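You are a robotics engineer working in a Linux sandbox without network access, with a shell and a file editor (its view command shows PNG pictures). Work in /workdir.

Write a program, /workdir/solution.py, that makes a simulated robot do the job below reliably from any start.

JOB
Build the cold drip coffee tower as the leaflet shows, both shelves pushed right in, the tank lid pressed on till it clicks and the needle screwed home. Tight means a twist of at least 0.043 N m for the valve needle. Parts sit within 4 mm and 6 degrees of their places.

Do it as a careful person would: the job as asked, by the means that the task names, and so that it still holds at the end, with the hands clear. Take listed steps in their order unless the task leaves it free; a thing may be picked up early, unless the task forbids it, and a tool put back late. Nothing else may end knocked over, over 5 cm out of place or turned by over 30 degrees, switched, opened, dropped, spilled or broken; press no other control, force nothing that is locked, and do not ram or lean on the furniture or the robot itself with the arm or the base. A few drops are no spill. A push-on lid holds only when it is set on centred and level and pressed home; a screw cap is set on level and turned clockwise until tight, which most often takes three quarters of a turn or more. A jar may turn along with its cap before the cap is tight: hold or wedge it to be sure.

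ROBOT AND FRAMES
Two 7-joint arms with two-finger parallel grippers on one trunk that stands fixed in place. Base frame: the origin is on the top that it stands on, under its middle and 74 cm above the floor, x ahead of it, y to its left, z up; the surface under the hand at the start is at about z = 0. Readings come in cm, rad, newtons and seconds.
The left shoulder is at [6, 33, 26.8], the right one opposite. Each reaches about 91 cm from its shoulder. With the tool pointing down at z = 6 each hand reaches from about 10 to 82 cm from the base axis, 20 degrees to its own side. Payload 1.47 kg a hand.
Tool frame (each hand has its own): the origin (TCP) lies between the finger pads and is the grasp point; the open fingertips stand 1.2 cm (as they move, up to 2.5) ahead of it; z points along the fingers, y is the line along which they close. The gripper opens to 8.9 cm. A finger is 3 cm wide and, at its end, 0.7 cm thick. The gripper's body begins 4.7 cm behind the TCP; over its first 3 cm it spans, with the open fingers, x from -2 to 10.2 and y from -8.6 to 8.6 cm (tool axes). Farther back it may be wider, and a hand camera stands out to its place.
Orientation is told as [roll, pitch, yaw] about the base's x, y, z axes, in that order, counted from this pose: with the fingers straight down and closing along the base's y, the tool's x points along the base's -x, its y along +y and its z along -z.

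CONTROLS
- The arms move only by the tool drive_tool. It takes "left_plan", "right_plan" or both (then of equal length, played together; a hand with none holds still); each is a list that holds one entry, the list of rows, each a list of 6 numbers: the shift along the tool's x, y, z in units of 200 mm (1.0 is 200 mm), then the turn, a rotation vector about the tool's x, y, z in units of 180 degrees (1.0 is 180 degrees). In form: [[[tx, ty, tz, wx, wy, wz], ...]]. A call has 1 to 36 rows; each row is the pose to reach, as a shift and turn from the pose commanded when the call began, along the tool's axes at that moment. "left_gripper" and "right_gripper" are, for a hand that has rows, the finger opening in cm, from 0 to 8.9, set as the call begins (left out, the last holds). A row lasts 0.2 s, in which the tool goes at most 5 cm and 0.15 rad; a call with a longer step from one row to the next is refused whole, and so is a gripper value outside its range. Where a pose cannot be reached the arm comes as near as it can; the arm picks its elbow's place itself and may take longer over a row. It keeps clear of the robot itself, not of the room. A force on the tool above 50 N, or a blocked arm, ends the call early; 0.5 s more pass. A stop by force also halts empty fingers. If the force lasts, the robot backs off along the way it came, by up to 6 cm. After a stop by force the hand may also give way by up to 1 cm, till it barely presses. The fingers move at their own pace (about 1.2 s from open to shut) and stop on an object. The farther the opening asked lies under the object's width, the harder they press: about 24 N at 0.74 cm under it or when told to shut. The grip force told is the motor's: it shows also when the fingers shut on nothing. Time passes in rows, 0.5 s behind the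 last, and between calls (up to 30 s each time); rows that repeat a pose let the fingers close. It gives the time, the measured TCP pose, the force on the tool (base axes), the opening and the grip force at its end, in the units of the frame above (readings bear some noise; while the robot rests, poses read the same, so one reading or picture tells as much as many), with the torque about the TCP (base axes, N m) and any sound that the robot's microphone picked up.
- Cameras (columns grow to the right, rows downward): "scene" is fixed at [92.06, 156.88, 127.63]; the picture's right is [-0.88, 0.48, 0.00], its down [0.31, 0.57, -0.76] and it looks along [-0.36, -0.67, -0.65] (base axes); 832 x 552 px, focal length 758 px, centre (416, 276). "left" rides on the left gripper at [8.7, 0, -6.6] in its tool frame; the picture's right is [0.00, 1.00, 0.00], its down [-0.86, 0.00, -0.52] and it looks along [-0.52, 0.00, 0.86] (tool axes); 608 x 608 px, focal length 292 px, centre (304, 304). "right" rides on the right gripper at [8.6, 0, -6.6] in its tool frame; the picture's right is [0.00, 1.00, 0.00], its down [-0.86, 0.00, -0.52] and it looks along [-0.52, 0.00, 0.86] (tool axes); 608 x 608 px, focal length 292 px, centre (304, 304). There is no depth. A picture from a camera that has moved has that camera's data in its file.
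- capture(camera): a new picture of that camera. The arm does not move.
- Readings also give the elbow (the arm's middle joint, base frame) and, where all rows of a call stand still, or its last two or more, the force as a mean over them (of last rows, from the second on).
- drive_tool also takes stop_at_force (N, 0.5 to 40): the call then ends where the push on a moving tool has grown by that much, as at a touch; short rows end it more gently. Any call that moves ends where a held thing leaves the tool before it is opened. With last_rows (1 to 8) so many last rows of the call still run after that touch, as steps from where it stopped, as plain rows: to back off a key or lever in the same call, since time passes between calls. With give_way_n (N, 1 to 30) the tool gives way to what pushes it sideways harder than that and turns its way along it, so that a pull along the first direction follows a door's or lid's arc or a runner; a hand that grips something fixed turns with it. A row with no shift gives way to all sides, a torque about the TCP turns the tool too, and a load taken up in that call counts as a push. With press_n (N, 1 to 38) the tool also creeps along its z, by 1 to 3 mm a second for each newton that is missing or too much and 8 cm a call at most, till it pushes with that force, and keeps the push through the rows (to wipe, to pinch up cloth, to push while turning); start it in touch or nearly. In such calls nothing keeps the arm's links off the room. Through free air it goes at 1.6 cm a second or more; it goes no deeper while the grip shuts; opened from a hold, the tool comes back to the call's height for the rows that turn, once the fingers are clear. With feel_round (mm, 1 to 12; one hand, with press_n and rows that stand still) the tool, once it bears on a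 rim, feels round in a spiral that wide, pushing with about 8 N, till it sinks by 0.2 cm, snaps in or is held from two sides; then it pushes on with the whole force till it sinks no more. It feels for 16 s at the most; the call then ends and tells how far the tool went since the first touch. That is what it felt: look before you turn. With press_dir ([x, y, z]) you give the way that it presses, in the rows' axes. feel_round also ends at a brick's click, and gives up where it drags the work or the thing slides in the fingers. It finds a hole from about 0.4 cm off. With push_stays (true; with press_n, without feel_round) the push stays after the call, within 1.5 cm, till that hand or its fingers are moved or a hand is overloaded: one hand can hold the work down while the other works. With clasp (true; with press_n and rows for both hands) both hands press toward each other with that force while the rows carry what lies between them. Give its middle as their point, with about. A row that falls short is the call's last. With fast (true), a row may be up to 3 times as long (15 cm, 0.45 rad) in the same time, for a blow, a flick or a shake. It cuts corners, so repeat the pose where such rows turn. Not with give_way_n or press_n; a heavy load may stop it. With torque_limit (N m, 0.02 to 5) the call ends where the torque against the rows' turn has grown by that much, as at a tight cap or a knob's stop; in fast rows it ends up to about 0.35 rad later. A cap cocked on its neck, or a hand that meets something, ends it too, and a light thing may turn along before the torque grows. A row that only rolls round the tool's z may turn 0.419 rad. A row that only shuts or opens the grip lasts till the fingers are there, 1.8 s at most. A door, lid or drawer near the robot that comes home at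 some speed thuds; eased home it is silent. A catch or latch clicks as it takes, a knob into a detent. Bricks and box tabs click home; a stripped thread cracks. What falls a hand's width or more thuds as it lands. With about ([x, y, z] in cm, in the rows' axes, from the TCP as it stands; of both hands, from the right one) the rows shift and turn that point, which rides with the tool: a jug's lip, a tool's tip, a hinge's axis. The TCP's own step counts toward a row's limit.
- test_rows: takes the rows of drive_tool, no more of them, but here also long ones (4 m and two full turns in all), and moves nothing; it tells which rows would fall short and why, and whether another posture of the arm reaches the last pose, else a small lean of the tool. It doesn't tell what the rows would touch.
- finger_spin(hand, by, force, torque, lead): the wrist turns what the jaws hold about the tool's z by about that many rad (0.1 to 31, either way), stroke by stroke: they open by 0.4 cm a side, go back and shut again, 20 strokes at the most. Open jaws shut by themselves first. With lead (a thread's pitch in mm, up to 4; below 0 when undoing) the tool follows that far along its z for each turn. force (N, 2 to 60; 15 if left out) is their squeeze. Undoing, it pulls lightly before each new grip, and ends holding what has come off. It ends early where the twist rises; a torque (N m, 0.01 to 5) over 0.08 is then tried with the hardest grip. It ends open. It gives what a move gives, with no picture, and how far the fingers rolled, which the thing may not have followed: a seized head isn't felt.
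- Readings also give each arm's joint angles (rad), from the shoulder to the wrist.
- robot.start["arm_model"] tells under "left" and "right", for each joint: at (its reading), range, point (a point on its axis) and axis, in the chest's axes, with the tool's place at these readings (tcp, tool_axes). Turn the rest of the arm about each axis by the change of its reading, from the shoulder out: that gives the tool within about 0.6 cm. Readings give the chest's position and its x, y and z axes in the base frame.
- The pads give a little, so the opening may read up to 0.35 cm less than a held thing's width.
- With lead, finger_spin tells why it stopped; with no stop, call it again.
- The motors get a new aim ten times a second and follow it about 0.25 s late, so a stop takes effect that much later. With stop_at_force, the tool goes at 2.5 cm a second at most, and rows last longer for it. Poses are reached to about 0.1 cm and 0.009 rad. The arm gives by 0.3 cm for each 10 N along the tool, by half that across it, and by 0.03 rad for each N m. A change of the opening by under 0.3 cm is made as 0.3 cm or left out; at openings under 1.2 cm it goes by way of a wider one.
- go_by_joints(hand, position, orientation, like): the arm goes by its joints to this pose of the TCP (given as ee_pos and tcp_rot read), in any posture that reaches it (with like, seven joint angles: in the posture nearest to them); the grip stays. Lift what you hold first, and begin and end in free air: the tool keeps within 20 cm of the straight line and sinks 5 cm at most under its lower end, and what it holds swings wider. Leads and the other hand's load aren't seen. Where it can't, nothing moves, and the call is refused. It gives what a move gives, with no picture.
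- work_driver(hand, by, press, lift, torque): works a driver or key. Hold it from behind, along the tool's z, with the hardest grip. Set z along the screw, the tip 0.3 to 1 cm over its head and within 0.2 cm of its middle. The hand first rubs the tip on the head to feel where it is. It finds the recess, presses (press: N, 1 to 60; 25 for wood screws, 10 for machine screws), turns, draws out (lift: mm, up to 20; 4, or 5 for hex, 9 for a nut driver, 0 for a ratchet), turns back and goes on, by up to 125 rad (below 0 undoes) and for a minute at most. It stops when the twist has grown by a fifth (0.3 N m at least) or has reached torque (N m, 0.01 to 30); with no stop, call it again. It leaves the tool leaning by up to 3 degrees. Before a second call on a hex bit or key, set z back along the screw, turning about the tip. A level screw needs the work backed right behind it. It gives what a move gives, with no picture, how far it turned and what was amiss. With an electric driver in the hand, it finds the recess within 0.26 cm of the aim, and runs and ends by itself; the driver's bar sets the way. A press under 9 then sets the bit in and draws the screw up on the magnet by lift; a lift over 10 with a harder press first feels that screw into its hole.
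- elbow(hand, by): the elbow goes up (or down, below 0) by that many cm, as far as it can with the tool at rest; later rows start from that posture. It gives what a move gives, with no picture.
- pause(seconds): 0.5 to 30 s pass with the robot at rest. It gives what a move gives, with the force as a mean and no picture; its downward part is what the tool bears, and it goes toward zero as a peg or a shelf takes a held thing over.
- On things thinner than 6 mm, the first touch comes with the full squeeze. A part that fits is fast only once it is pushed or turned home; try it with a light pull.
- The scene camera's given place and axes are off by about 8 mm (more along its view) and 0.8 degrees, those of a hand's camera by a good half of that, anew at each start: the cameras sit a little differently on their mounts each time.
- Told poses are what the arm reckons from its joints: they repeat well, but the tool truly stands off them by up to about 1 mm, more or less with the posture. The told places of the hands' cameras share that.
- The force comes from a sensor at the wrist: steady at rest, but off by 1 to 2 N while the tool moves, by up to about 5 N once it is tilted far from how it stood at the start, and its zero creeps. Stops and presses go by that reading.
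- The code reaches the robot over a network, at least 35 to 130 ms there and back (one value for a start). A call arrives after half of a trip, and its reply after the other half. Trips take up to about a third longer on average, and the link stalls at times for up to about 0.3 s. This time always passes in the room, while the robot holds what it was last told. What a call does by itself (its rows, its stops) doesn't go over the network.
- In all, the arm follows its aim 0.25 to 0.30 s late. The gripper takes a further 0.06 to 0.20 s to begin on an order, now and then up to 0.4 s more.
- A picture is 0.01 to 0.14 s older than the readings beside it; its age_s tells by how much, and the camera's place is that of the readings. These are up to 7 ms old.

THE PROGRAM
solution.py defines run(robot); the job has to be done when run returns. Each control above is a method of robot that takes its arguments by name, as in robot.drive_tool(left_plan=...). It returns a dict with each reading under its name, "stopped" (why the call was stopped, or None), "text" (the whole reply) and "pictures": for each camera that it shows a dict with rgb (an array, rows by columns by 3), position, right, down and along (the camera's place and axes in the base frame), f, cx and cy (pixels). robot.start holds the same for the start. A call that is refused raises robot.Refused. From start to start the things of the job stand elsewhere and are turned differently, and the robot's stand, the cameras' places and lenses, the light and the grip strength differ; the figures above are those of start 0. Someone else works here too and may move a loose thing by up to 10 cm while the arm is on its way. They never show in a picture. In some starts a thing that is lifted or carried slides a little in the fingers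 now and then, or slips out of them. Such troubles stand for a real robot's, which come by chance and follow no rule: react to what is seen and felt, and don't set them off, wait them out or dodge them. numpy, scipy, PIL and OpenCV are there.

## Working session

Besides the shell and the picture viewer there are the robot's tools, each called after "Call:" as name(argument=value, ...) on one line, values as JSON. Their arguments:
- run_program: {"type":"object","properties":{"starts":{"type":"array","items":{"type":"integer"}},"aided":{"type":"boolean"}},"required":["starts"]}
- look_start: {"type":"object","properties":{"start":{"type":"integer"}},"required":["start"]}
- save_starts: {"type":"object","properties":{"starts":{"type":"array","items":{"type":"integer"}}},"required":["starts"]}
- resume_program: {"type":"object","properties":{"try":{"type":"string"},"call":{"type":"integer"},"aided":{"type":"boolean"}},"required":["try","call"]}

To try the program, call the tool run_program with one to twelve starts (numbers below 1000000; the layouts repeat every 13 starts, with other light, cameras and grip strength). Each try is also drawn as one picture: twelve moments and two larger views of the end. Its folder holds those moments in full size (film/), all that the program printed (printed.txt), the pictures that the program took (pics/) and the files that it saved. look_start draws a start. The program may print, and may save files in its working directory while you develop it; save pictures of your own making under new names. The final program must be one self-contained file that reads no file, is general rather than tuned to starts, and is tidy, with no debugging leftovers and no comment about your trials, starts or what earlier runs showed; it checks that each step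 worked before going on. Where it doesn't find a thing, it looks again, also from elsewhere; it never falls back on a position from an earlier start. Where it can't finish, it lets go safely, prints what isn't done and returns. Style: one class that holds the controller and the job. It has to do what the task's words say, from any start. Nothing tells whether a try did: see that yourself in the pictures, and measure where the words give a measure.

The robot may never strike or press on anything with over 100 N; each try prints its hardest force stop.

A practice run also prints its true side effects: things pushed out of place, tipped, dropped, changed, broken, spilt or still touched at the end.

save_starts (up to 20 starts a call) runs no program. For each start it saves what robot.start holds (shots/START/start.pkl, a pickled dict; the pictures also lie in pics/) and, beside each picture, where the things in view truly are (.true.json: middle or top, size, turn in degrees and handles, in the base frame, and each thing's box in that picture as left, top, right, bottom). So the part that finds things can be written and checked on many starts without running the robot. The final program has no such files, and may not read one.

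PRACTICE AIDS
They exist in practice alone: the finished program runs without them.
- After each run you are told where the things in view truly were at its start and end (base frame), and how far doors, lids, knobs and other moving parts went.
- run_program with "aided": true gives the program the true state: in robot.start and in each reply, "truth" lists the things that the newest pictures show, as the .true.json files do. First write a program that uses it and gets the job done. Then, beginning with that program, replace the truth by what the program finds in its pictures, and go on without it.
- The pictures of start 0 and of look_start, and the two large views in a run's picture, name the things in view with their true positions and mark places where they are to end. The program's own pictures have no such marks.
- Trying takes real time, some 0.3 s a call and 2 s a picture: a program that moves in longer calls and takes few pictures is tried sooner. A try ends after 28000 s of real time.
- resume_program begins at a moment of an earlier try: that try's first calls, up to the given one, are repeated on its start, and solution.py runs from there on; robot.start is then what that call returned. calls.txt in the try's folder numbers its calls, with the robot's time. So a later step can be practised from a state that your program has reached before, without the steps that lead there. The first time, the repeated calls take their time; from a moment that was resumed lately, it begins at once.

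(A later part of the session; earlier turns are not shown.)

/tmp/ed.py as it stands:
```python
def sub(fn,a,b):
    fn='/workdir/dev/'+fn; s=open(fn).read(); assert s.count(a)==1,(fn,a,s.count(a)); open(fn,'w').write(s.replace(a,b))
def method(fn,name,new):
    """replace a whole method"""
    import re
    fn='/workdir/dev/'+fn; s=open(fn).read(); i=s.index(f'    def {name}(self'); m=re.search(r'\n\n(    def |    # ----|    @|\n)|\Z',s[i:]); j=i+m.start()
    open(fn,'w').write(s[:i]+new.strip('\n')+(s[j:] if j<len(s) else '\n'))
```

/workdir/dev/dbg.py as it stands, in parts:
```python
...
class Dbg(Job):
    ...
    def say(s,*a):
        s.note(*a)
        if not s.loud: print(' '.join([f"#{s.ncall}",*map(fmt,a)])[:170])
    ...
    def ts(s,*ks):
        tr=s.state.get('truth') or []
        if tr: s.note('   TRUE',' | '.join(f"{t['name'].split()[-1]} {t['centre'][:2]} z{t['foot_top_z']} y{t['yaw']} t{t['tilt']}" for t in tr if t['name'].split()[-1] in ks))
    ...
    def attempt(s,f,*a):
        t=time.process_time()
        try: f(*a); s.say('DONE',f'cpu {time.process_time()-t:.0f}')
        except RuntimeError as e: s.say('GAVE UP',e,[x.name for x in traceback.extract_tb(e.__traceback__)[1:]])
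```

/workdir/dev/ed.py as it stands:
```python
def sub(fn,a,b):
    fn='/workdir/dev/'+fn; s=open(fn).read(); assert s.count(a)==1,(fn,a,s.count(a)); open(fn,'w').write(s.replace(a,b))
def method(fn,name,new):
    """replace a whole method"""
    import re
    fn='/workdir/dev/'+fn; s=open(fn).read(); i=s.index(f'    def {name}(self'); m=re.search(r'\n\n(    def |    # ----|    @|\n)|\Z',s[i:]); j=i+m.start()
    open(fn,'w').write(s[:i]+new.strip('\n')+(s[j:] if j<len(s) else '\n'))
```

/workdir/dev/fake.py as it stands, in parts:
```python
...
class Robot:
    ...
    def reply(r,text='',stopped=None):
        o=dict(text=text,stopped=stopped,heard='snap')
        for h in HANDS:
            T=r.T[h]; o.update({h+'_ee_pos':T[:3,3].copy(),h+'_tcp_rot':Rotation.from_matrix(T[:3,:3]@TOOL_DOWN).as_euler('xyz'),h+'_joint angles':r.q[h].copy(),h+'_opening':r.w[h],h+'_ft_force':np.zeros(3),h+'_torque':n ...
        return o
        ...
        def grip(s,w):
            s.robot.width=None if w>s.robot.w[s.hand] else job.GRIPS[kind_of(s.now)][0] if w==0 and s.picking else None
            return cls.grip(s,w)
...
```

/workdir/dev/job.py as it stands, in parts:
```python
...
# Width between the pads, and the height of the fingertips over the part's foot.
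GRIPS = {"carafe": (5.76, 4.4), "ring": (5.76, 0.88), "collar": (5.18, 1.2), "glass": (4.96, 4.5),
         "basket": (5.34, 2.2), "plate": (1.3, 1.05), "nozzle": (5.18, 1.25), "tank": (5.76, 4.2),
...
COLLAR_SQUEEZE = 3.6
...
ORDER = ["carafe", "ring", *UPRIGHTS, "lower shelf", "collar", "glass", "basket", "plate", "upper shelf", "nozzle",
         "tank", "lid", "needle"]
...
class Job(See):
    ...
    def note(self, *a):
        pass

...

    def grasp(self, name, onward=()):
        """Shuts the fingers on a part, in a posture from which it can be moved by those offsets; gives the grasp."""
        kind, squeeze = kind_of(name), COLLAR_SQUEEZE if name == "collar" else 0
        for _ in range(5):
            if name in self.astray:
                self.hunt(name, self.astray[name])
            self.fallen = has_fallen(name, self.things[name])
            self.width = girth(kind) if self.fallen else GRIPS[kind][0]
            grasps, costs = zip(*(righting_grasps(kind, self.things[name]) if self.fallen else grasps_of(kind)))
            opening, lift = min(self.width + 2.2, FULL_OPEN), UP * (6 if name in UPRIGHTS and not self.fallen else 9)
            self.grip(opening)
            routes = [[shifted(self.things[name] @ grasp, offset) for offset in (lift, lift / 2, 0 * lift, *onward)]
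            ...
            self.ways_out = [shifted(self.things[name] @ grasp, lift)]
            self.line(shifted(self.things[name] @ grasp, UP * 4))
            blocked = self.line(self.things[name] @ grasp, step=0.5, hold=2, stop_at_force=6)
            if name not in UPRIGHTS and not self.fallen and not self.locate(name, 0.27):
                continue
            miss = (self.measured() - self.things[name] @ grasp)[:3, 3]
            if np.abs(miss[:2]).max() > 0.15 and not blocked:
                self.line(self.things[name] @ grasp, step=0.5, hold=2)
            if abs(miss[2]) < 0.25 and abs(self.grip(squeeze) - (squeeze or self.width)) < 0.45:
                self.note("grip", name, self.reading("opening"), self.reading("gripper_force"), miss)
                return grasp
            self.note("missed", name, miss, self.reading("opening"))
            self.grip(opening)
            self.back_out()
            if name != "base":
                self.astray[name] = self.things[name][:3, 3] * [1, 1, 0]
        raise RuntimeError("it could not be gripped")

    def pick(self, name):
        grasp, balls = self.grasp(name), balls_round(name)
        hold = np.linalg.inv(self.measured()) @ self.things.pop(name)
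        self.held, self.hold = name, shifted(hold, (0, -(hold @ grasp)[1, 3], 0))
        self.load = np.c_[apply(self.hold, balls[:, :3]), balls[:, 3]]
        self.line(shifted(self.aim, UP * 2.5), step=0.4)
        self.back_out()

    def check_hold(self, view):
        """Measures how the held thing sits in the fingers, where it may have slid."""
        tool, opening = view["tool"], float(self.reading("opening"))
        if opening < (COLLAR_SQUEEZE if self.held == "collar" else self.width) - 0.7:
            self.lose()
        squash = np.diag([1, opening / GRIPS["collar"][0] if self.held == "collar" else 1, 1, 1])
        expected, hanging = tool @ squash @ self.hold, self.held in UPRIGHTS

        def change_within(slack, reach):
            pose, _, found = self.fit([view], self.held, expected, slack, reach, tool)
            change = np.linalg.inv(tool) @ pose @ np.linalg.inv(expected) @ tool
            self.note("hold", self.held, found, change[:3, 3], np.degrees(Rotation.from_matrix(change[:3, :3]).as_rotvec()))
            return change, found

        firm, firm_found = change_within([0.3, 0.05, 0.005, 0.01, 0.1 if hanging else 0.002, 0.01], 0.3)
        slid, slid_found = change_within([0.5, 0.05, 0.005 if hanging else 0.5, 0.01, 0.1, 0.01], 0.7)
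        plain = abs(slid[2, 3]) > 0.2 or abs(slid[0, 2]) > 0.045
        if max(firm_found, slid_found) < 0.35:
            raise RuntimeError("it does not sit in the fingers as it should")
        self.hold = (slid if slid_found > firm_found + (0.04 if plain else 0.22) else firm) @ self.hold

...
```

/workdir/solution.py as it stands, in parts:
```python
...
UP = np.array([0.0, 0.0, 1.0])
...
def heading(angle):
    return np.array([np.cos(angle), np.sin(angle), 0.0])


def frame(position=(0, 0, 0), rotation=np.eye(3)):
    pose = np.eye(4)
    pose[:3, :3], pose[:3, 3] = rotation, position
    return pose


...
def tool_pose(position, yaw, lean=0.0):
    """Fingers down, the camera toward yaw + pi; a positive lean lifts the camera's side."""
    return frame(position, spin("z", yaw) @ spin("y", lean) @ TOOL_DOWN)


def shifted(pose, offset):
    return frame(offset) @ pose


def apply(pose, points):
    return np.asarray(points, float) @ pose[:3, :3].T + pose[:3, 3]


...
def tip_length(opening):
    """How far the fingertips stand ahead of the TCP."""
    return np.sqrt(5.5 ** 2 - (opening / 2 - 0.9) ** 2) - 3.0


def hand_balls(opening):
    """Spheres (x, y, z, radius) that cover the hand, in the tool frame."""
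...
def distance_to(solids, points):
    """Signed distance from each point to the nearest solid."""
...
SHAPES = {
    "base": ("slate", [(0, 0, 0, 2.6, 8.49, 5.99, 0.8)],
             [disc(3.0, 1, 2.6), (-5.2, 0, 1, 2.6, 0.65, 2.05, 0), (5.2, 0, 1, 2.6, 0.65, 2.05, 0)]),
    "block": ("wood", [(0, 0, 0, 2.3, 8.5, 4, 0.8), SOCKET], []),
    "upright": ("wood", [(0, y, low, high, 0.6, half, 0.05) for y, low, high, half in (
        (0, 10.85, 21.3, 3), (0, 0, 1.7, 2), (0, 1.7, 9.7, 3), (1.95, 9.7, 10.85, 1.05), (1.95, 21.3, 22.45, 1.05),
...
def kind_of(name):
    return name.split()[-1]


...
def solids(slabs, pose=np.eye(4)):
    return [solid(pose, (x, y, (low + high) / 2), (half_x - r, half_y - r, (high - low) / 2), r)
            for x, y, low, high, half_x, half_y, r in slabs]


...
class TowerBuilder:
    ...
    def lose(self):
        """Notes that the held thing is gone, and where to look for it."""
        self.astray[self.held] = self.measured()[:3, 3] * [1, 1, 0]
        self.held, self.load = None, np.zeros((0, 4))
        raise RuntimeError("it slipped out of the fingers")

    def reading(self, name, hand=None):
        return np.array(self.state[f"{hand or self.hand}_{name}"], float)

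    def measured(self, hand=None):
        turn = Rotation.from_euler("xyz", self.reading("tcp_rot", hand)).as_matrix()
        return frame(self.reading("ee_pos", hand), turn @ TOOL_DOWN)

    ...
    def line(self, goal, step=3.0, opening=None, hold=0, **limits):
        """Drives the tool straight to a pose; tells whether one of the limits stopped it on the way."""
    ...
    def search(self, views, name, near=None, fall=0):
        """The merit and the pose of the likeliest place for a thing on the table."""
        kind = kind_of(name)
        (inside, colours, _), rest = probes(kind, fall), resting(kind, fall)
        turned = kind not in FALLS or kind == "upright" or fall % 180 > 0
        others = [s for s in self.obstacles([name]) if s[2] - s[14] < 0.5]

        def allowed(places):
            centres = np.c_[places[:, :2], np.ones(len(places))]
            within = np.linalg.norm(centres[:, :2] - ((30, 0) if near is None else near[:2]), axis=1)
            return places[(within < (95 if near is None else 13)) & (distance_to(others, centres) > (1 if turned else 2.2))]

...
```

```bash
cd /workdir/dev; cp built_046.py ../solution.py; cat > /tmp/e.py <<'EOF'
import sys; sys.path.insert(0,'/workdir/dev')
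from fake import *
ups=[s for x in (5.2,-5.2) for s in solids(SHAPES['upright'][1],frame((x,0,.9)))]
for tips in (1.2,0.9):
  for aside in (0.8,1.05,1.2):
    for op in (3.9,6.18):
        T=tool_pose((0,0,10.84+tips+tip_length(3.6)),0)@frame((aside,0,0))
        b=hand_balls(op); d=distance_to(ups,apply(T,b[:,:3]))-b[:,3]; i=np.argsort(d)[:3]
        print(tips,aside,op,[(b[j].round(1).tolist(),d[j].round(2).item()) for j in i])
EOF
python3 /tmp/e.py; grep -h -A4 "hold collar" ../runs/044*/log.txt | grep -i "lowered\|hold collar" | cut -c1-120 | head -24
```

```text
1.2 0.8 3.9 [([4.9, 0.0, -10.7, 0.9], -1.0), ([-4.2, 0.0, -11.2, 1.9], -0.67), ([-4.2, -0.7, -9.4, 1.5], -0.3)]
1.2 0.8 6.18 [([4.9, 0.0, -10.7, 0.9], -1.0), ([-4.2, 0.0, -11.2, 1.9], -0.67), ([-4.2, -0.7, -9.4, 1.5], -0.3)]
1.2 1.05 3.9 [([4.9, 0.0, -10.7, 0.9], -0.75), ([-4.2, 0.0, -11.2, 1.9], -0.43), ([-4.2, -0.7, -9.4, 1.5], -0.05)]
1.2 1.05 6.18 [([4.9, 0.0, -10.7, 0.9], -0.75), ([-4.2, 0.0, -11.2, 1.9], -0.43), ([-4.2, -0.7, -9.4, 1.5], -0.05)]
1.2 1.2 3.9 [([4.9, 0.0, -10.7, 0.9], -0.6), ([-4.2, 0.0, -11.2, 1.9], -0.28), ([0.0, 0.0, -13.5, 4.4], -0.14)]
1.2 1.2 6.18 [([4.9, 0.0, -10.7, 0.9], -0.6), ([-4.2, 0.0, -11.2, 1.9], -0.28), ([0.0, 0.0, -13.5, 4.4], -0.14)]
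0.9 0.8 3.9 [([4.9, 0.0, -10.7, 0.9], -1.0), ([-4.2, 0.0, -11.2, 1.9], -0.7), ([-4.2, -0.7, -9.4, 1.5], -0.3)]
0.9 0.8 6.18 [([4.9, 0.0, -10.7, 0.9], -1.0), ([-4.2, 0.0, -11.2, 1.9], -0.7), ([-4.2, -0.7, -9.4, 1.5], -0.3)]
0.9 1.05 3.9 [([4.9, 0.0, -10.7, 0.9], -0.75), ([-4.2, 0.0, -11.2, 1.9], -0.45), ([0.0, 0.0, -13.5, 4.4], -0.19)]
0.9 1.05 6.18 [([4.9, 0.0, -10.7, 0.9], -0.75), ([-4.2, 0.0, -11.2, 1.9], -0.45), ([0.0, 0.0, -13.5, 4.4], -0.19)]
0.9 1.2 3.9 [([4.9, 0.0, -10.7, 0.9], -0.6), ([0.0, 0.0, -13.5, 4.4], -0.31), ([-4.2, 0.0, -11.2, 1.9], -0.3)]
0.9 1.2 6.18 [([4.9, 0.0, -10.7, 0.9], -0.6), ([0.0, 0.0, -13.5, 4.4], -0.31), ([-4.2, 0.0, -11.2, 1.9], -0.3)]
#203 hold collar 0.52 [-0.04  0.02  0.  ] [-0.12  0.   -0.13]
#203 hold collar 0.60 [-0.13  0.02  0.14] [-0.01 -0.   -0.04]
#210 lowered (0, 0) 0.24 [-0.7 -0.6  1.1]
#185 hold collar 0.63 [-0.08  0.03 -0.  ] [-0.12  0.   -0.  ]
#185 hold collar 0.66 [-0.1   0.02 -0.02] [-0.1   1.4   0.04]
#192 lowered (0, 0) -0.00 [-0.3  0.1 -0.1]
#189 hold collar 0.51 [-0.03 -0.02  0.  ] [0.16 0.   0.04]
#189 hold collar 0.63 [-0.06 -0.03 -0.05] [ 0.08  1.02 -0.05]
#196 lowered (0, 0) -0.04 [-0.2 -0.3  1. ]
#169 hold collar 0.52 [-0.16  0.01  0.  ] [-0.04 -0.    0.01]
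#169 hold collar 0.63 [-0.28  0.01  0.15] [-0.03  0.12  0.01]
#176 lowered (0, 0) -0.03 [-0.4 -0.1  0.2]
#176 hold collar 0.55 [-0.03 -0.03 -0.  ] [ 0.37 -0.02  0.12]
#176 hold collar 0.57 [-0.05 -0.04  0.05] [ 0.27 -0.71  0.09]
#183 lowered (0, 0) -0.08 [-0.3 -0.3  1. ]
#187 hold collar 0.67 [-0.04  0.01 -0.  ] [0.01 0.01 0.05]
#187 hold collar 0.70 [ 0.01  0.01 -0.13] [0.11 1.27 0.12]
#194 lowered (0, 0) -0.02 [0.1 0.2 1. ]
#160 hold collar 0.57 [-0.14 -0.    0.  ] [ 0.03 -0.    0.02]
#160 hold collar 0.64 [-0.24 -0.    0.13] [0.01 0.28 0.02]
#167 lowered (0, 0) 0.27 [ 0.1 -0.2  0.7]
```

```bash
cd /workdir/dev; cat > /tmp/e.py <<'EOF'
import sys; sys.path.insert(0,'/workdir/dev')
from ed import *
sub('job.py','"collar": (5.18, 1.2)','"collar": (5.18, 0.95)')
sub('job.py','''    def grasp(self, name, onward=()):''','''    def is_gripping(self, name):
        """Tells whether the shut fingers have the part between them; the soft collar shows by the force alone."""
        if name == "collar":
            return self.reading("gripper_force") > 3.5
        return abs(self.reading("opening") - self.width) < 0.5

    def grasp(self, name, onward=()):''')
sub('job.py','''            if abs(miss[2]) < 0.25 and abs(self.grip(squeeze) - (squeeze or self.width)) < 0.45:
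                self.note("grip", name, self.reading("opening"), self.reading("gripper_force"), miss)
                return grasp
''','''            if abs(miss[2]) < 0.25:
                self.grip(COLLAR_SQUEEZE if name == "collar" else 0)
                self.note("grip", name, self.reading("opening"), self.reading("gripper_force"), miss)
                if self.is_gripping(name):
                    return grasp
''')
sub('job.py','''        kind, squeeze = kind_of(name), COLLAR_SQUEEZE if name == "collar" else 0
''','''        kind = kind_of(name)
''')
sub('job.py','''        self.line(shifted(self.aim, UP * 2.5), step=0.4)
        self.back_out()
''','''        self.line(shifted(self.aim, UP * 2.5), step=0.4)
        self.back_out()
        if not self.is_gripping(name):
            self.lose()
''')
sub('job.py','''        if opening < (COLLAR_SQUEEZE if self.held == "collar" else self.width) - 0.7:
''','''        if not self.is_gripping(self.held):
''')
sub('fake.py',"h+'_gripper_force':0}","h+'_gripper_force':9}")
EOF
python3 /tmp/e.py
cat > slip.py <<'EOF'
import sys
sys.path.insert(0,'/workdir/dev')
from dbg import *
class Slip(Dbg):
    def plan(s,n):
        s.r=np.random.default_rng(int(abs(s.state['left_joint angles'][0]+s.state['right_joint angles'][1])*1e4)+int(s.state['pictures']['scene']['rgb'].sum()%1000))
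        s.slips={str(k):str(s.r.choice(['lift','carry'])) for k in s.r.choice(ORDER,n,replace=False)}; s.say('SLIPS',s.slips)
    def fall(s):
        name=s.held; del s.slips[name]; s.say('INJECT',name,s.measured()@s.hold); s.held=None
        s.line(shifted(s.aim,UP*.5+.5*heading(s.r.uniform(0,6.3))),opening=min(8.9,s.width+2.5),hold=3); s.held=name; s.lose()
    def back_out(s):
        if s.held and s.slips.get(s.held)=='lift' and s.ways_out:
            s.line(shifted(s.aim,UP*s.r.uniform(0,5))); s.fall()
        Dbg.back_out(s)
    def travel(s,way):
        if s.held and s.slips.get(s.held)=='carry':
            Dbg.travel(s,[way[0],way[0]+(way[1]-way[0])*s.r.uniform(.1,.7)]); s.fall()
        return Dbg.travel(s,way)
    def hunt(s,name,last):
        try: Dbg.hunt(s,name,last)
        finally: s.ts(kind_of(name))
def run(robot):
    s=Slip(robot); s.plan(2); s.attempt(s.work)
EOF
cp slip.py ../solution.py; grep -h " grip " ../runs/044*/log.txt | awk '{n=$3; if ($4=="upright"||$4=="shelf") {n=$4; w=$5} else w=$4; if(!(n in lo)||w<lo[n])lo[n]=w; if(w>hi[n])hi[n]=w} END{for(n in lo) print n,lo[n],hi[n]}'
```

```text
basket 5.33 5.36
shelf 2.79 2.82
base 3.39 3.56
lid 5.62 5.8
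tank 5.71 5.8
needle 2.36 2.41
plate 1.27 1.29
upright 1.2 1.22
ring 5.76 5.8
glass 4.9 4.99
nozzle 5.08 5.21
collar 3.89 3.99
carafe 5.67 5.8
```

Call:
run_program(starts=[51,52,53,54,55,56,57,59], aided=true)

```text
start 51: the program ran to its end; ended at 1003 s after 565 calls; force stops 0; side effects: none; picture: runs/048_start51/film.png
truly, at the start (base frame, cm): slate base middle [38.3, 18.9, 1.3], turned -142.0 degrees; slotted upright middle [8.8, 9.6, 12.8], turned 13.0 degrees; slotted shelf middle [38.5, -4.4, 0.5], turned -40.0 degrees; slotted upright middle [14.1, 10.8, 12.8], turned 13.0 degrees; slotted shelf middle [18.7, -11.0, 0.5], turned 44.0 degrees; coffee carafe middle [52.2, 14.4, 3.6], turned 121.0 degrees; funnel ring middle [50.2, 3.4, 0.9], turned 147.0 degrees; rubber collar middle [66.3, 11.2, 0.9], turned -42.0 degrees; brew glass middle [51.0, 30.7, 3.1], turned 149.0 degrees; coffee basket middle [61.6, 20.8, 2.0], turned 138.0 degrees; shower plate middle [54.7, 43.7, 1.2], turned 173.0 degrees; drip nozzle middle [78.9, 34.0, 1.2], turned 44.0 degrees; water tank middle [62.4, 47.8, 3.6], turned 39.0 degrees; tank lid middle [71.6, 42.0, 0.8], turned -139.0 degrees; valve needle middle [25.0, 2.1, 0.8], turned -66.0 degrees; leaflet middle [29.4, 56.6, 13.3], turned 58.0 degrees
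truly, at the end (base frame, cm): slate base middle [38.3, 18.9, 1.3], turned -142.0 degrees; slotted upright middle [34.2, 15.6, 13.2], turned 38.0 degrees; slotted shelf middle [39.2, 17.6, 11.1], turned 38.0 degrees; slotted upright middle [42.3, 22.1, 13.2], turned 39.0 degrees; slotted shelf middle [39.3, 17.7, 22.7], turned 39.0 degrees; coffee carafe middle [38.4, 19.0, 4.4], turned -44.0 degrees; funnel ring middle [38.3, 19.0, 8.2], turned 155.0 degrees; rubber collar middle [38.3, 18.8, 11.7], turned -90.0 degrees; brew glass middle [38.3, 18.8, 14.0], turned 98.0 degrees; coffee basket middle [38.4, 18.7, 16.1], turned 147.0 degrees; shower plate middle [38.3, 18.7, 18.7], turned 151.0 degrees; drip nozzle middle [38.3, 18.9, 23.2], turned -97.0 degrees; water tank middle [38.2, 18.9, 26.8], turned 18.0 degrees; tank lid middle [38.2, 18.9, 30.7], turned -161.0 degrees; valve needle middle [30.8, 8.1, 4.3], turned 38.0 degrees; leaflet middle [29.4, 56.6, 13.3], turned 58.0 degrees
#0 SLIPS {'needle': 'carry', 'carafe': 'carry'}
#44 INJECT carafe [49.81 13.74 8.54 y-3.7 t0.1]
#45 carafe: it slipped out of the fingers
#372 INJECT needle [25.12 0.72 10.66 y-123.2 t63.4]
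#373 needle: it slipped out of the fingers
#415 needle: the needle is nowhere to be seen
#461 needle: the needle is nowhere to be seen
#505 needle: the needle is nowhere to be seen
#552 needle: there is no room for the hand
#553 needle: there is no room for the hand
#558 needle: there is no room for the hand
#559 needle: there is no room for the hand
#560 needle: there is no room for the hand
#563 needle: there is no room for the hand
#564 needle: there is no room for the hand
#564 Not finished: the needle is not in its place. Parts not in place: needle.
#565 DONE cpu 202

start 52: the program ran to its end; ended at 230 s after 107 calls; force stops 0; side effects: none; picture: runs/048_start52/film.png
truly, at the start (base frame, cm): slate base middle [20.0, 25.8, 1.3], turned -92.0 degrees; slotted upright middle [28.9, 1.5, 12.8], turned 91.0 degrees; slotted shelf middle [48.6, 20.1, 0.5], turned -153.0 degrees; slotted upright middle [28.8, 7.0, 12.8], turned 91.0 degrees; slotted shelf middle [40.3, -15.5, 0.5], turned 134.0 degrees; coffee carafe middle [35.1, 24.4, 3.6], turned 93.0 degrees; funnel ring middle [33.9, 42.3, 0.9], turned -41.0 degrees; rubber collar middle [56.6, 40.7, 0.9], turned 6.0 degrees; brew glass middle [26.8, 70.4, 3.1], turned -81.0 degrees; coffee basket middle [30.4, 55.8, 2.0], turned 59.0 degrees; shower plate middle [43.4, 39.7, 1.2], turned -79.0 degrees; drip nozzle middle [46.0, 47.5, 1.2], turned 154.0 degrees; water tank middle [46.4, 72.7, 3.6], turned 1.0 degrees; tank lid middle [49.7, 60.0, 0.8], turned -100.0 degrees; valve needle middle [11.7, 11.0, 0.8], turned -144.0 degrees; leaflet middle [3.4, 63.4, 13.3], turned 97.0 degrees
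truly, at the end (base frame, cm): slate base middle [34.5, 26.4, 1.3], turned -88.0 degrees; slotted upright middle [28.9, 1.5, 12.8], turned 91.0 degrees; slotted shelf middle [48.6, 20.1, 0.5], turned -153.0 degrees; slotted upright middle [28.8, 7.0, 12.8], turned 91.0 degrees; slotted shelf middle [40.3, -15.5, 0.5], turned 134.0 degrees; coffee carafe middle [32.2, 38.7, 2.8], turned -105.0 degrees; funnel ring middle [34.5, 43.7, 0.9], turned -47.0 degrees; rubber collar middle [56.6, 40.7, 0.9], turned 6.0 degrees; brew glass middle [26.8, 70.4, 3.1], turned -81.0 degrees; coffee basket middle [30.4, 55.8, 2.0], turned 59.0 degrees; shower plate middle [43.4, 39.7, 1.2], turned -79.0 degrees; drip nozzle middle [46.0, 47.5, 1.2], turned 154.0 degrees; water tank middle [46.4, 72.7, 3.6], turned 1.0 degrees; tank lid middle [49.7, 60.0, 0.8], turned -100.0 degrees; valve needle middle [11.7, 11.0, 0.8], turned -144.0 degrees; leaflet middle [3.4, 63.4, 13.3], turned 97.0 degrees
#0 SLIPS {'ring': 'carry', 'carafe': 'lift'}
#52 INJECT carafe [30.66 29.93 5.33 y-0.1 t0.1]
#53 base: it slipped out of the fingers
#86 carafe: there is no room for the hand
#87 carafe: there is no room for the hand
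#90 carafe: there is no room for the hand
#91 carafe: there is no room for the hand
#92 carafe: there is no room for the hand
#95 carafe: there is no room for the hand
#96 carafe: there is no room for the hand
#97 carafe: there is no room for the hand
#100 carafe: there is no room for the hand
#101 carafe: there is no room for the hand
#102 carafe: there is no room for the hand
#105 carafe: there is no room for the hand
#106 carafe: there is no room for the hand
#106 Not finished: the carafe is not in its place. Parts not in place: carafe, ring, first upright, second upright, lower shelf, collar, glass, basket, plate, upper shelf
#107 DONE cpu 76

start 53: the program ran to its end; ended at 783 s after 451 calls; force stops 0; side effects: none; picture: runs/048_start53/film.png
truly, at the start (base frame, cm): slate base middle [24.9, 31.5, 1.3], turned 25.0 degrees; slotted upright middle [21.5, -4.2, 12.8], turned 94.0 degrees; slotted shelf middle [37.5, 10.2, 0.5], turned 79.0 degrees; slotted upright middle [21.1, 1.3, 12.8], turned 94.0 degrees; slotted shelf middle [39.8, -12.3, 0.5], turned 145.0 degrees; coffee carafe middle [42.0, 47.2, 3.6], turned -91.0 degrees; funnel ring middle [54.2, 8.1, 0.9], turned -158.0 degrees; rubber collar middle [53.0, 56.1, 0.9], turned 90.0 degrees; brew glass middle [25.2, 47.5, 3.1], turned 45.0 degrees; coffee basket middle [50.2, 23.9, 2.0], turned -178.0 degrees; shower plate middle [50.5, 65.0, 1.2], turned -103.0 degrees; drip nozzle middle [47.2, 39.8, 1.2], turned -88.0 degrees; water tank middle [27.9, 69.9, 3.6], turned 172.0 degrees; tank lid middle [39.4, 64.2, 0.8], turned -151.0 degrees; valve needle middle [23.9, 17.3, 0.8], turned 4.0 degrees; parts block middle [21.1, 1.3, 2.3], turned 94.0 degrees
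truly, at the end (base frame, cm): slate base middle [36.9, 30.0, 1.3], turned 25.0 degrees; slotted upright middle [32.2, 27.9, 13.2], turned 24.0 degrees; slotted shelf middle [37.5, 28.6, 11.1], turned 25.0 degrees; slotted upright middle [41.6, 32.2, 13.2], turned 25.0 degrees; slotted shelf middle [37.6, 28.6, 22.7], turned 25.0 degrees; coffee carafe middle [37.0, 30.0, 4.4], turned -126.0 degrees; funnel ring middle [37.0, 30.0, 8.2], turned -134.0 degrees; rubber collar middle [36.8, 30.1, 11.7], turned -2.0 degrees; brew glass middle [36.8, 30.1, 14.0], turned -51.0 degrees; coffee basket middle [36.8, 30.2, 16.1], turned 25.0 degrees; shower plate middle [36.8, 30.2, 18.7], turned -168.0 degrees; drip nozzle middle [36.9, 30.1, 23.2], turned 117.0 degrees; water tank middle [36.9, 30.0, 26.8], turned 76.0 degrees; tank lid middle [36.9, 30.0, 30.6], turned 81.0 degrees; valve needle middle [28.7, 24.4, 0.8], turned -161.0 degrees; leaflet middle [9.0, 66.0, 13.3], turned 90.0 degrees
#0 SLIPS {'lid': 'carry', 'needle': 'lift'}
#356 INJECT lid [44.91 54.20 19.20 y-12.0 t4.6]
#357 !! drive_tool heard: thud
#357 lid: it slipped out of the fingers
#423 INJECT needle [27.99 17.44 4.37 y1.5 t81.9]
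#424 needle: it slipped out of the fingers
#430 needle: there is no room for the hand
#434 needle: there is no room for the hand
#435 needle: there is no room for the hand
#436 needle: there is no room for the hand
#439 needle: there is no room for the hand
#440 needle: there is no room for the hand
#441 needle: there is no room for the hand
#444 needle: there is no room for the hand
#445 needle: there is no room for the hand
#446 needle: there is no room for the hand
#449 needle: there is no room for the hand
#450 needle: there is no room for the hand
#450 Not finished: the needle is not in its place. Parts not in place: needle.
#451 DONE cpu 136

start 54: the program ran to its end; ended at 926 s after 521 calls; force stops 0; side effects: tower lid on the floor; tower tank broken; picture: runs/048_start54/film.png
truly, at the start (base frame, cm): slate base middle [30.6, 20.1, 1.3], turned 2.0 degrees; slotted upright middle [29.4, -2.9, 12.8], turned 110.0 degrees; slotted shelf middle [49.6, 17.3, 0.5], turned 8.0 degrees; slotted upright middle [27.6, 2.3, 12.8], turned 110.0 degrees; slotted shelf middle [51.4, -6.6, 0.5], turned 118.0 degrees; coffee carafe middle [39.0, 75.4, 3.6], turned 79.0 degrees; funnel ring middle [39.4, 47.5, 0.9], turned 169.0 degrees; rubber collar middle [51.3, 42.2, 0.9], turned 56.0 degrees; brew glass middle [47.1, 30.3, 3.1], turned 164.0 degrees; coffee basket middle [26.7, 33.0, 2.0], turned -71.0 degrees; shower plate middle [41.1, 39.5, 1.2], turned -30.0 degrees; drip nozzle middle [55.6, 30.1, 1.2], turned -18.0 degrees; water tank middle [30.2, 58.6, 3.6], turned 75.0 degrees; tank lid middle [52.7, 65.9, 0.8], turned -63.0 degrees; valve needle middle [36.5, 30.6, 0.8], turned 2.0 degrees; parts block middle [27.6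, 2.3, 2.3], turned 110.0 degrees
truly, at the end (base frame, cm): slate base middle [30.6, 20.1, 1.3], turned 2.0 degrees; slotted upright middle [25.4, 20.0, 13.2], turned 2.0 degrees; slotted shelf middle [30.7, 18.6, 11.1], turned 2.0 degrees; slotted upright middle [35.8, 20.3, 13.2], turned 2.0 degrees; slotted shelf middle [30.6, 18.6, 22.7], turned 2.0 degrees; coffee carafe middle [30.7, 20.1, 4.4], turned 20.0 degrees; rubber collar middle [30.6, 20.2, 11.7], turned -100.0 degrees; brew glass middle [30.5, 20.2, 14.0], turned 106.0 degrees; coffee basket middle [30.4, 20.1, 16.1], turned -99.0 degrees; drip nozzle middle [30.5, 20.2, 23.2], turned -167.0 degrees; water tank middle [1558.8, -261.7, -6072.7], turned -25.0 degrees; valve needle middle [36.5, 30.6, 0.8], turned 2.0 degrees; leaflet middle [11.0, 64.6, 13.3], turned 84.0 degrees
#0 SLIPS {'tank': 'carry', 'needle': 'lift'}
#57 carafe: something is in its way
#151 CALL drive_tool it slipped out of the fingers
#151 lower shelf: it slipped out of the fingers
#192 lower shelf: it sticks in the slots
#378 INJECT tank [42.07 31.36 27.28 y-61.2 t2.0]
#379 !! drive_tool heard: thud
#379 tank: it slipped out of the fingers
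#380 !! go_by_joints heard: crash
#393 CALL go_by_joints it slipped out of the fingers
#393 lid: it slipped out of the fingers
#434 CALL drive_tool it slipped out of the fingers
#434 lid: it slipped out of the fingers
#463 CALL go_by_joints it slipped out of the fingers
#463 lid: it slipped out of the fingers
#464 !! go_by_joints heard: thud, thud
#506 lid: there is no room for the hand
#509 lid: there is no room for the hand
#510 lid: there is no room for the hand
#511 lid: there is no room for the hand
#514 lid: there is no room for the hand
#515 lid: there is no room for the hand
#516 lid: there is no room for the hand
#519 lid: there is no room for the hand
#520 lid: there is no room for the hand
#520 Not finished: the lid is not in its place. Parts not in place: lid, needle.
#521 DONE cpu 214

start 55: the program ran to its end; ended at 1220 s after 662 calls; force stops 0; side effects: none; picture: runs/048_start55/film.png
truly, at the start (base frame, cm): slate base middle [24.1, 24.6, 1.3], turned 40.0 degrees; slotted upright middle [19.3, -3.9, 12.8], turned 69.0 degrees; slotted shelf middle [48.3, 13.9, 0.5], turned 8.0 degrees; slotted upright middle [21.3, 1.2, 12.8], turned 69.0 degrees; slotted shelf middle [35.2, -16.5, 0.5], turned 163.0 degrees; coffee carafe middle [30.4, 43.7, 3.6], turned -33.0 degrees; funnel ring middle [46.8, 40.3, 0.9], turned 170.0 degrees; rubber collar middle [40.2, 56.0, 0.9], turned -9.0 degrees; brew glass middle [53.5, 51.8, 3.1], turned -137.0 degrees; coffee basket middle [25.1, 54.2, 2.0], turned -32.0 degrees; shower plate middle [42.5, 23.9, 1.2], turned 1.0 degrees; drip nozzle middle [40.3, 64.4, 1.2], turned -174.0 degrees; water tank middle [27.5, 65.5, 3.6], turned -89.0 degrees; tank lid middle [54.9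, 64.6, 0.8], turned -177.0 degrees; valve needle middle [20.4, 41.7, 0.8], turned 144.0 degrees; parts block middle [21.3, 1.2, 2.3], turned 69.0 degrees
truly, at the end (base frame, cm): slate base middle [38.9, 28.9, 1.3], turned 40.0 degrees; slotted upright middle [35.0, 25.6, 13.2], turned 40.0 degrees; slotted shelf middle [40.0, 27.8, 11.1], turned 40.0 degrees; slotted upright middle [42.9, 32.3, 13.2], turned 40.0 degrees; slotted shelf middle [40.0, 27.8, 22.7], turned 40.0 degrees; coffee carafe middle [38.9, 29.0, 4.4], turned -83.0 degrees; funnel ring middle [39.0, 28.9, 8.2], turned 179.0 degrees; rubber collar middle [39.0, 29.0, 11.7], turned -88.0 degrees; brew glass middle [38.9, 29.0, 14.0], turned -157.0 degrees; coffee basket middle [39.0, 29.1, 16.1], turned -82.0 degrees; shower plate middle [38.9, 29.1, 18.7], turned -19.0 degrees; drip nozzle middle [39.0, 29.1, 23.2], turned 45.0 degrees; water tank middle [38.9, 29.1, 26.8], turned -138.0 degrees; tank lid middle [38.9, 29.1, 30.6], turned -40.0 degrees; valve needle middle [38.9, 29.1, 28.7], turned 79.0 degrees; leaflet middle [3.9, 64.3, 13.3], turned 83.0 degrees
#0 SLIPS {'ring': 'lift', 'tank': 'lift'}
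#106 INJECT ring [46.76 40.27 5.14 y0.0 t0.0]
#107 ring: it slipped out of the fingers
#371 INJECT tank [27.54 65.43 6.18 y0.0 t0.0]
#372 tank: it slipped out of the fingers
#660 The tower is built.
#661 DONE cpu 177

start 56: the program ran to its end; ended at 172 s after 82 calls; force stops 0; side effects: none; picture: runs/048_start56/film.png
truly, at the start (base frame, cm): slate base middle [36.2, 22.2, 1.3], turned -105.0 degrees; slotted upright middle [20.9, -0.3, 12.8], turned 29.0 degrees; slotted shelf middle [46.8, -0.9, 0.5], turned 128.0 degrees; slotted upright middle [25.7, 2.4, 12.8], turned 29.0 degrees; slotted shelf middle [11.7, -18.4, 0.5], turned -84.0 degrees; coffee carafe middle [65.1, 24.2, 3.6], turned 122.0 degrees; funnel ring middle [60.4, 30.9, 0.9], turned 132.0 degrees; rubber collar middle [60.0, 16.5, 0.9], turned 101.0 degrees; brew glass middle [48.7, 37.1, 3.1], turned -32.0 degrees; coffee basket middle [51.5, 28.0, 2.0], turned 41.0 degrees; shower plate middle [55.1, 6.1, 1.2], turned -46.0 degrees; drip nozzle middle [72.7, 40.1, 1.2], turned -119.0 degrees; water tank middle [57.4, 42.7, 3.6], turned 177.0 degrees; tank lid middle [75.8, 29.8, 0.8], turned 19.0 degrees; valve needle middle [32.8, -11.1, 0.8], turned -137.0 degrees; leaflet middle [38.9, 64.6, 13.3], turned 34.0 degrees
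truly, at the end (base frame, cm): slate base middle [36.2, 22.2, 1.3], turned -105.0 degrees; slotted upright middle [20.9, -0.3, 12.8], turned 29.0 degrees; slotted shelf middle [46.8, -0.9, 0.5], turned 128.0 degrees; slotted upright middle [25.7, 2.4, 12.8], turned 29.0 degrees; slotted shelf middle [11.7, -18.4, 0.5], turned -84.0 degrees; coffee carafe middle [65.1, 24.2, 3.6], turned 122.0 degrees; funnel ring middle [60.4, 30.9, 0.9], turned 132.0 degrees; rubber collar middle [60.0, 16.5, 0.9], turned 101.0 degrees; brew glass middle [48.7, 37.1, 3.1], turned -32.0 degrees; coffee basket middle [51.5, 28.0, 2.0], turned 41.0 degrees; shower plate middle [55.1, 6.1, 1.2], turned -46.0 degrees; drip nozzle middle [72.7, 40.1, 1.2], turned -119.0 degrees; water tank middle [57.4, 42.7, 3.6], turned 177.0 degrees; tank lid middle [75.8, 29.8, 0.8], turned 19.0 degrees; valve needle middle [32.8, -11.1, 0.8], turned -137.0 degrees; leaflet middle [38.9, 64.6, 13.3], turned 34.0 degrees
#0 SLIPS {'basket': 'carry', 'glass': 'carry'}
#81 Not finished: the upper shelf is nowhere to be seen. Parts not in place: carafe, ring, first upright, second upright, lower shelf, collar, glass, basket, plate, upper
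#82 DONE cpu 52

start 57: the program ran to its end; ended at 1104 s after 593 calls; force stops 0; side effects: none; picture: runs/048_start57/film.png
truly, at the start (base frame, cm): slate base middle [37.0, 19.4, 1.3], turned 48.0 degrees; slotted upright middle [8.2, 7.1, 12.8], turned 15.0 degrees; slotted shelf middle [42.5, 0.4, 0.5], turned 120.0 degrees; slotted upright middle [13.5, 8.5, 12.8], turned 15.0 degrees; slotted shelf middle [25.7, -11.2, 0.5], turned -133.0 degrees; coffee carafe middle [51.1, 35.5, 3.6], turned 137.0 degrees; funnel ring middle [48.4, 12.4, 0.9], turned -51.0 degrees; rubber collar middle [22.4, 27.2, 0.9], turned 14.0 degrees; brew glass middle [60.2, 14.7, 3.1], turned 30.0 degrees; coffee basket middle [61.1, 27.8, 2.0], turned -34.0 degrees; shower plate middle [71.8, 24.5, 1.2], turned -67.0 degrees; drip nozzle middle [52.2, 24.6, 1.2], turned -46.0 degrees; water tank middle [55.7, 49.6, 3.6], turned -139.0 degrees; tank lid middle [73.6, 36.5, 0.8], turned 77.0 degrees; valve needle middle [16.6, -5.2, 0.8], turned 116.0 degrees; leaflet middle [43.2, 63.6, 13.3], turned 43.0 degrees
truly, at the end (base frame, cm): slate base middle [37.0, 19.4, 1.3], turned 48.0 degrees; slotted upright middle [33.5, 15.6, 13.2], turned 47.0 degrees; slotted shelf middle [38.1, 18.4, 11.1], turned 48.0 degrees; slotted upright middle [40.4, 23.3, 13.2], turned 49.0 degrees; slotted shelf middle [38.2, 18.2, 22.7], turned 46.0 degrees; coffee carafe middle [37.0, 19.5, 4.4], turned 125.0 degrees; funnel ring middle [36.9, 19.5, 8.2], turned -62.0 degrees; rubber collar middle [36.9, 19.5, 11.7], turned -1.0 degrees; brew glass middle [36.9, 19.4, 14.0], turned -12.0 degrees; coffee basket middle [37.0, 19.4, 16.1], turned -48.0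 degrees; shower plate middle [36.9, 19.3, 18.7], turned -80.0 degrees; drip nozzle middle [37.0, 19.4, 23.2], turned 176.0 degrees; water tank middle [37.0, 19.3, 26.8], turned 171.0 degrees; tank lid middle [37.1, 19.4, 30.7], turned -6.0 degrees; valve needle middle [37.1, 19.4, 28.8], turned 3.0 degrees; leaflet middle [43.2, 63.6, 13.3], turned 43.0 degrees
#0 SLIPS {'second upright': 'lift', 'lid': 'carry'}
#121 INJECT second upright [8.09 7.24 4.63 y15.5 t0.0]
#122 second upright: it slipped out of the fingers
#356 INJECT lid [58.52 27.03 27.48 y-6.4 t0.3]
#357 !! drive_tool heard: thud
#357 lid: it slipped out of the fingers
#572 shelves: the upper shelf is not right in
#582 shelves: the upper shelf is not right in
#592 shelves: the upper shelf is not right in
#592 Not finished: the work on the shelves failed. Parts not in place: none.
#593 DONE cpu 162

start 59: the program ran to its end; ended at 1250 s after 650 calls; force stops 0; side effects: none; picture: runs/048_start59/film.png
truly, at the start (base frame, cm): slate base middle [40.4, 22.4, 1.3], turned 47.0 degrees; slotted upright middle [7.8, 8.4, 12.8], turned 48.0 degrees; slotted shelf middle [43.2, 1.7, 0.5], turned -44.0 degrees; slotted upright middle [11.5, 12.5, 12.8], turned 48.0 degrees; slotted shelf middle [20.4, -10.5, 0.5], turned 111.0 degrees; coffee carafe middle [41.6, 40.8, 3.6], turned 85.0 degrees; funnel ring middle [55.9, 4.9, 0.9], turned -69.0 degrees; rubber collar middle [54.3, 29.7, 0.9], turned 6.0 degrees; brew glass middle [53.9, 15.5, 3.1], turned -81.0 degrees; coffee basket middle [63.1, 12.9, 2.0], turned -34.0 degrees; shower plate middle [64.9, 22.2, 1.2], turned -143.0 degrees; drip nozzle middle [49.3, 52.3, 1.2], turned -149.0 degrees; water tank middle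 [57.0, 49.2, 3.6], turned 45.0 degrees; tank lid middle [58.1, 39.0, 0.8], turned -38.0 degrees; valve needle middle [30.5, 34.5, 0.8], turned -70.0 degrees; leaflet middle [28.6, 59.7, 13.3], turned 42.0 degrees
truly, at the end (base frame, cm): slate base middle [40.4, 22.4, 1.3], turned 47.0 degrees; slotted upright middle [36.8, 18.6, 13.2], turned 47.0 degrees; slotted shelf middle [41.6, 21.3, 11.1], turned 47.0 degrees; slotted upright middle [43.9, 26.2, 13.2], turned 47.0 degrees; slotted shelf middle [41.6, 21.3, 22.7], turned 47.0 degrees; coffee carafe middle [40.4, 22.4, 4.4], turned 42.0 degrees; funnel ring middle [40.5, 22.4, 8.2], turned -22.0 degrees; rubber collar middle [40.4, 22.4, 11.7], turned -4.0 degrees; brew glass middle [40.4, 22.4, 14.0], turned 171.0 degrees; coffee basket middle [40.5, 22.4, 16.1], turned 71.0 degrees; shower plate middle [40.5, 22.3, 18.7], turned -156.0 degrees; drip nozzle middle [40.4, 22.5, 23.2], turned 76.0 degrees; water tank middle [40.4, 22.5, 26.8], turned -168.0 degrees; tank lid middle [40.4, 22.5, 30.7], turned 138.0 degrees; valve needle middle [40.4, 22.5, 28.8], turned -134.0 degrees; leaflet middle [28.6, 59.7, 13.3], turned 42.0 degrees
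#0 SLIPS {'lower shelf': 'carry', 'basket': 'lift'}
#92 ring: it does not go in
#165 INJECT lower shelf [44.45 2.16 9.76 y-44.5 t0.1]
#166 lower shelf: it slipped out of the fingers
#255 INJECT basket [62.92 12.90 7.33 y0.1 t0.1]
#256 basket: it slipped out of the fingers
#453 needle: it does not go in
#483 needle: it does not go in
#646 The tower is built.
#647 DONE cpu 182
```

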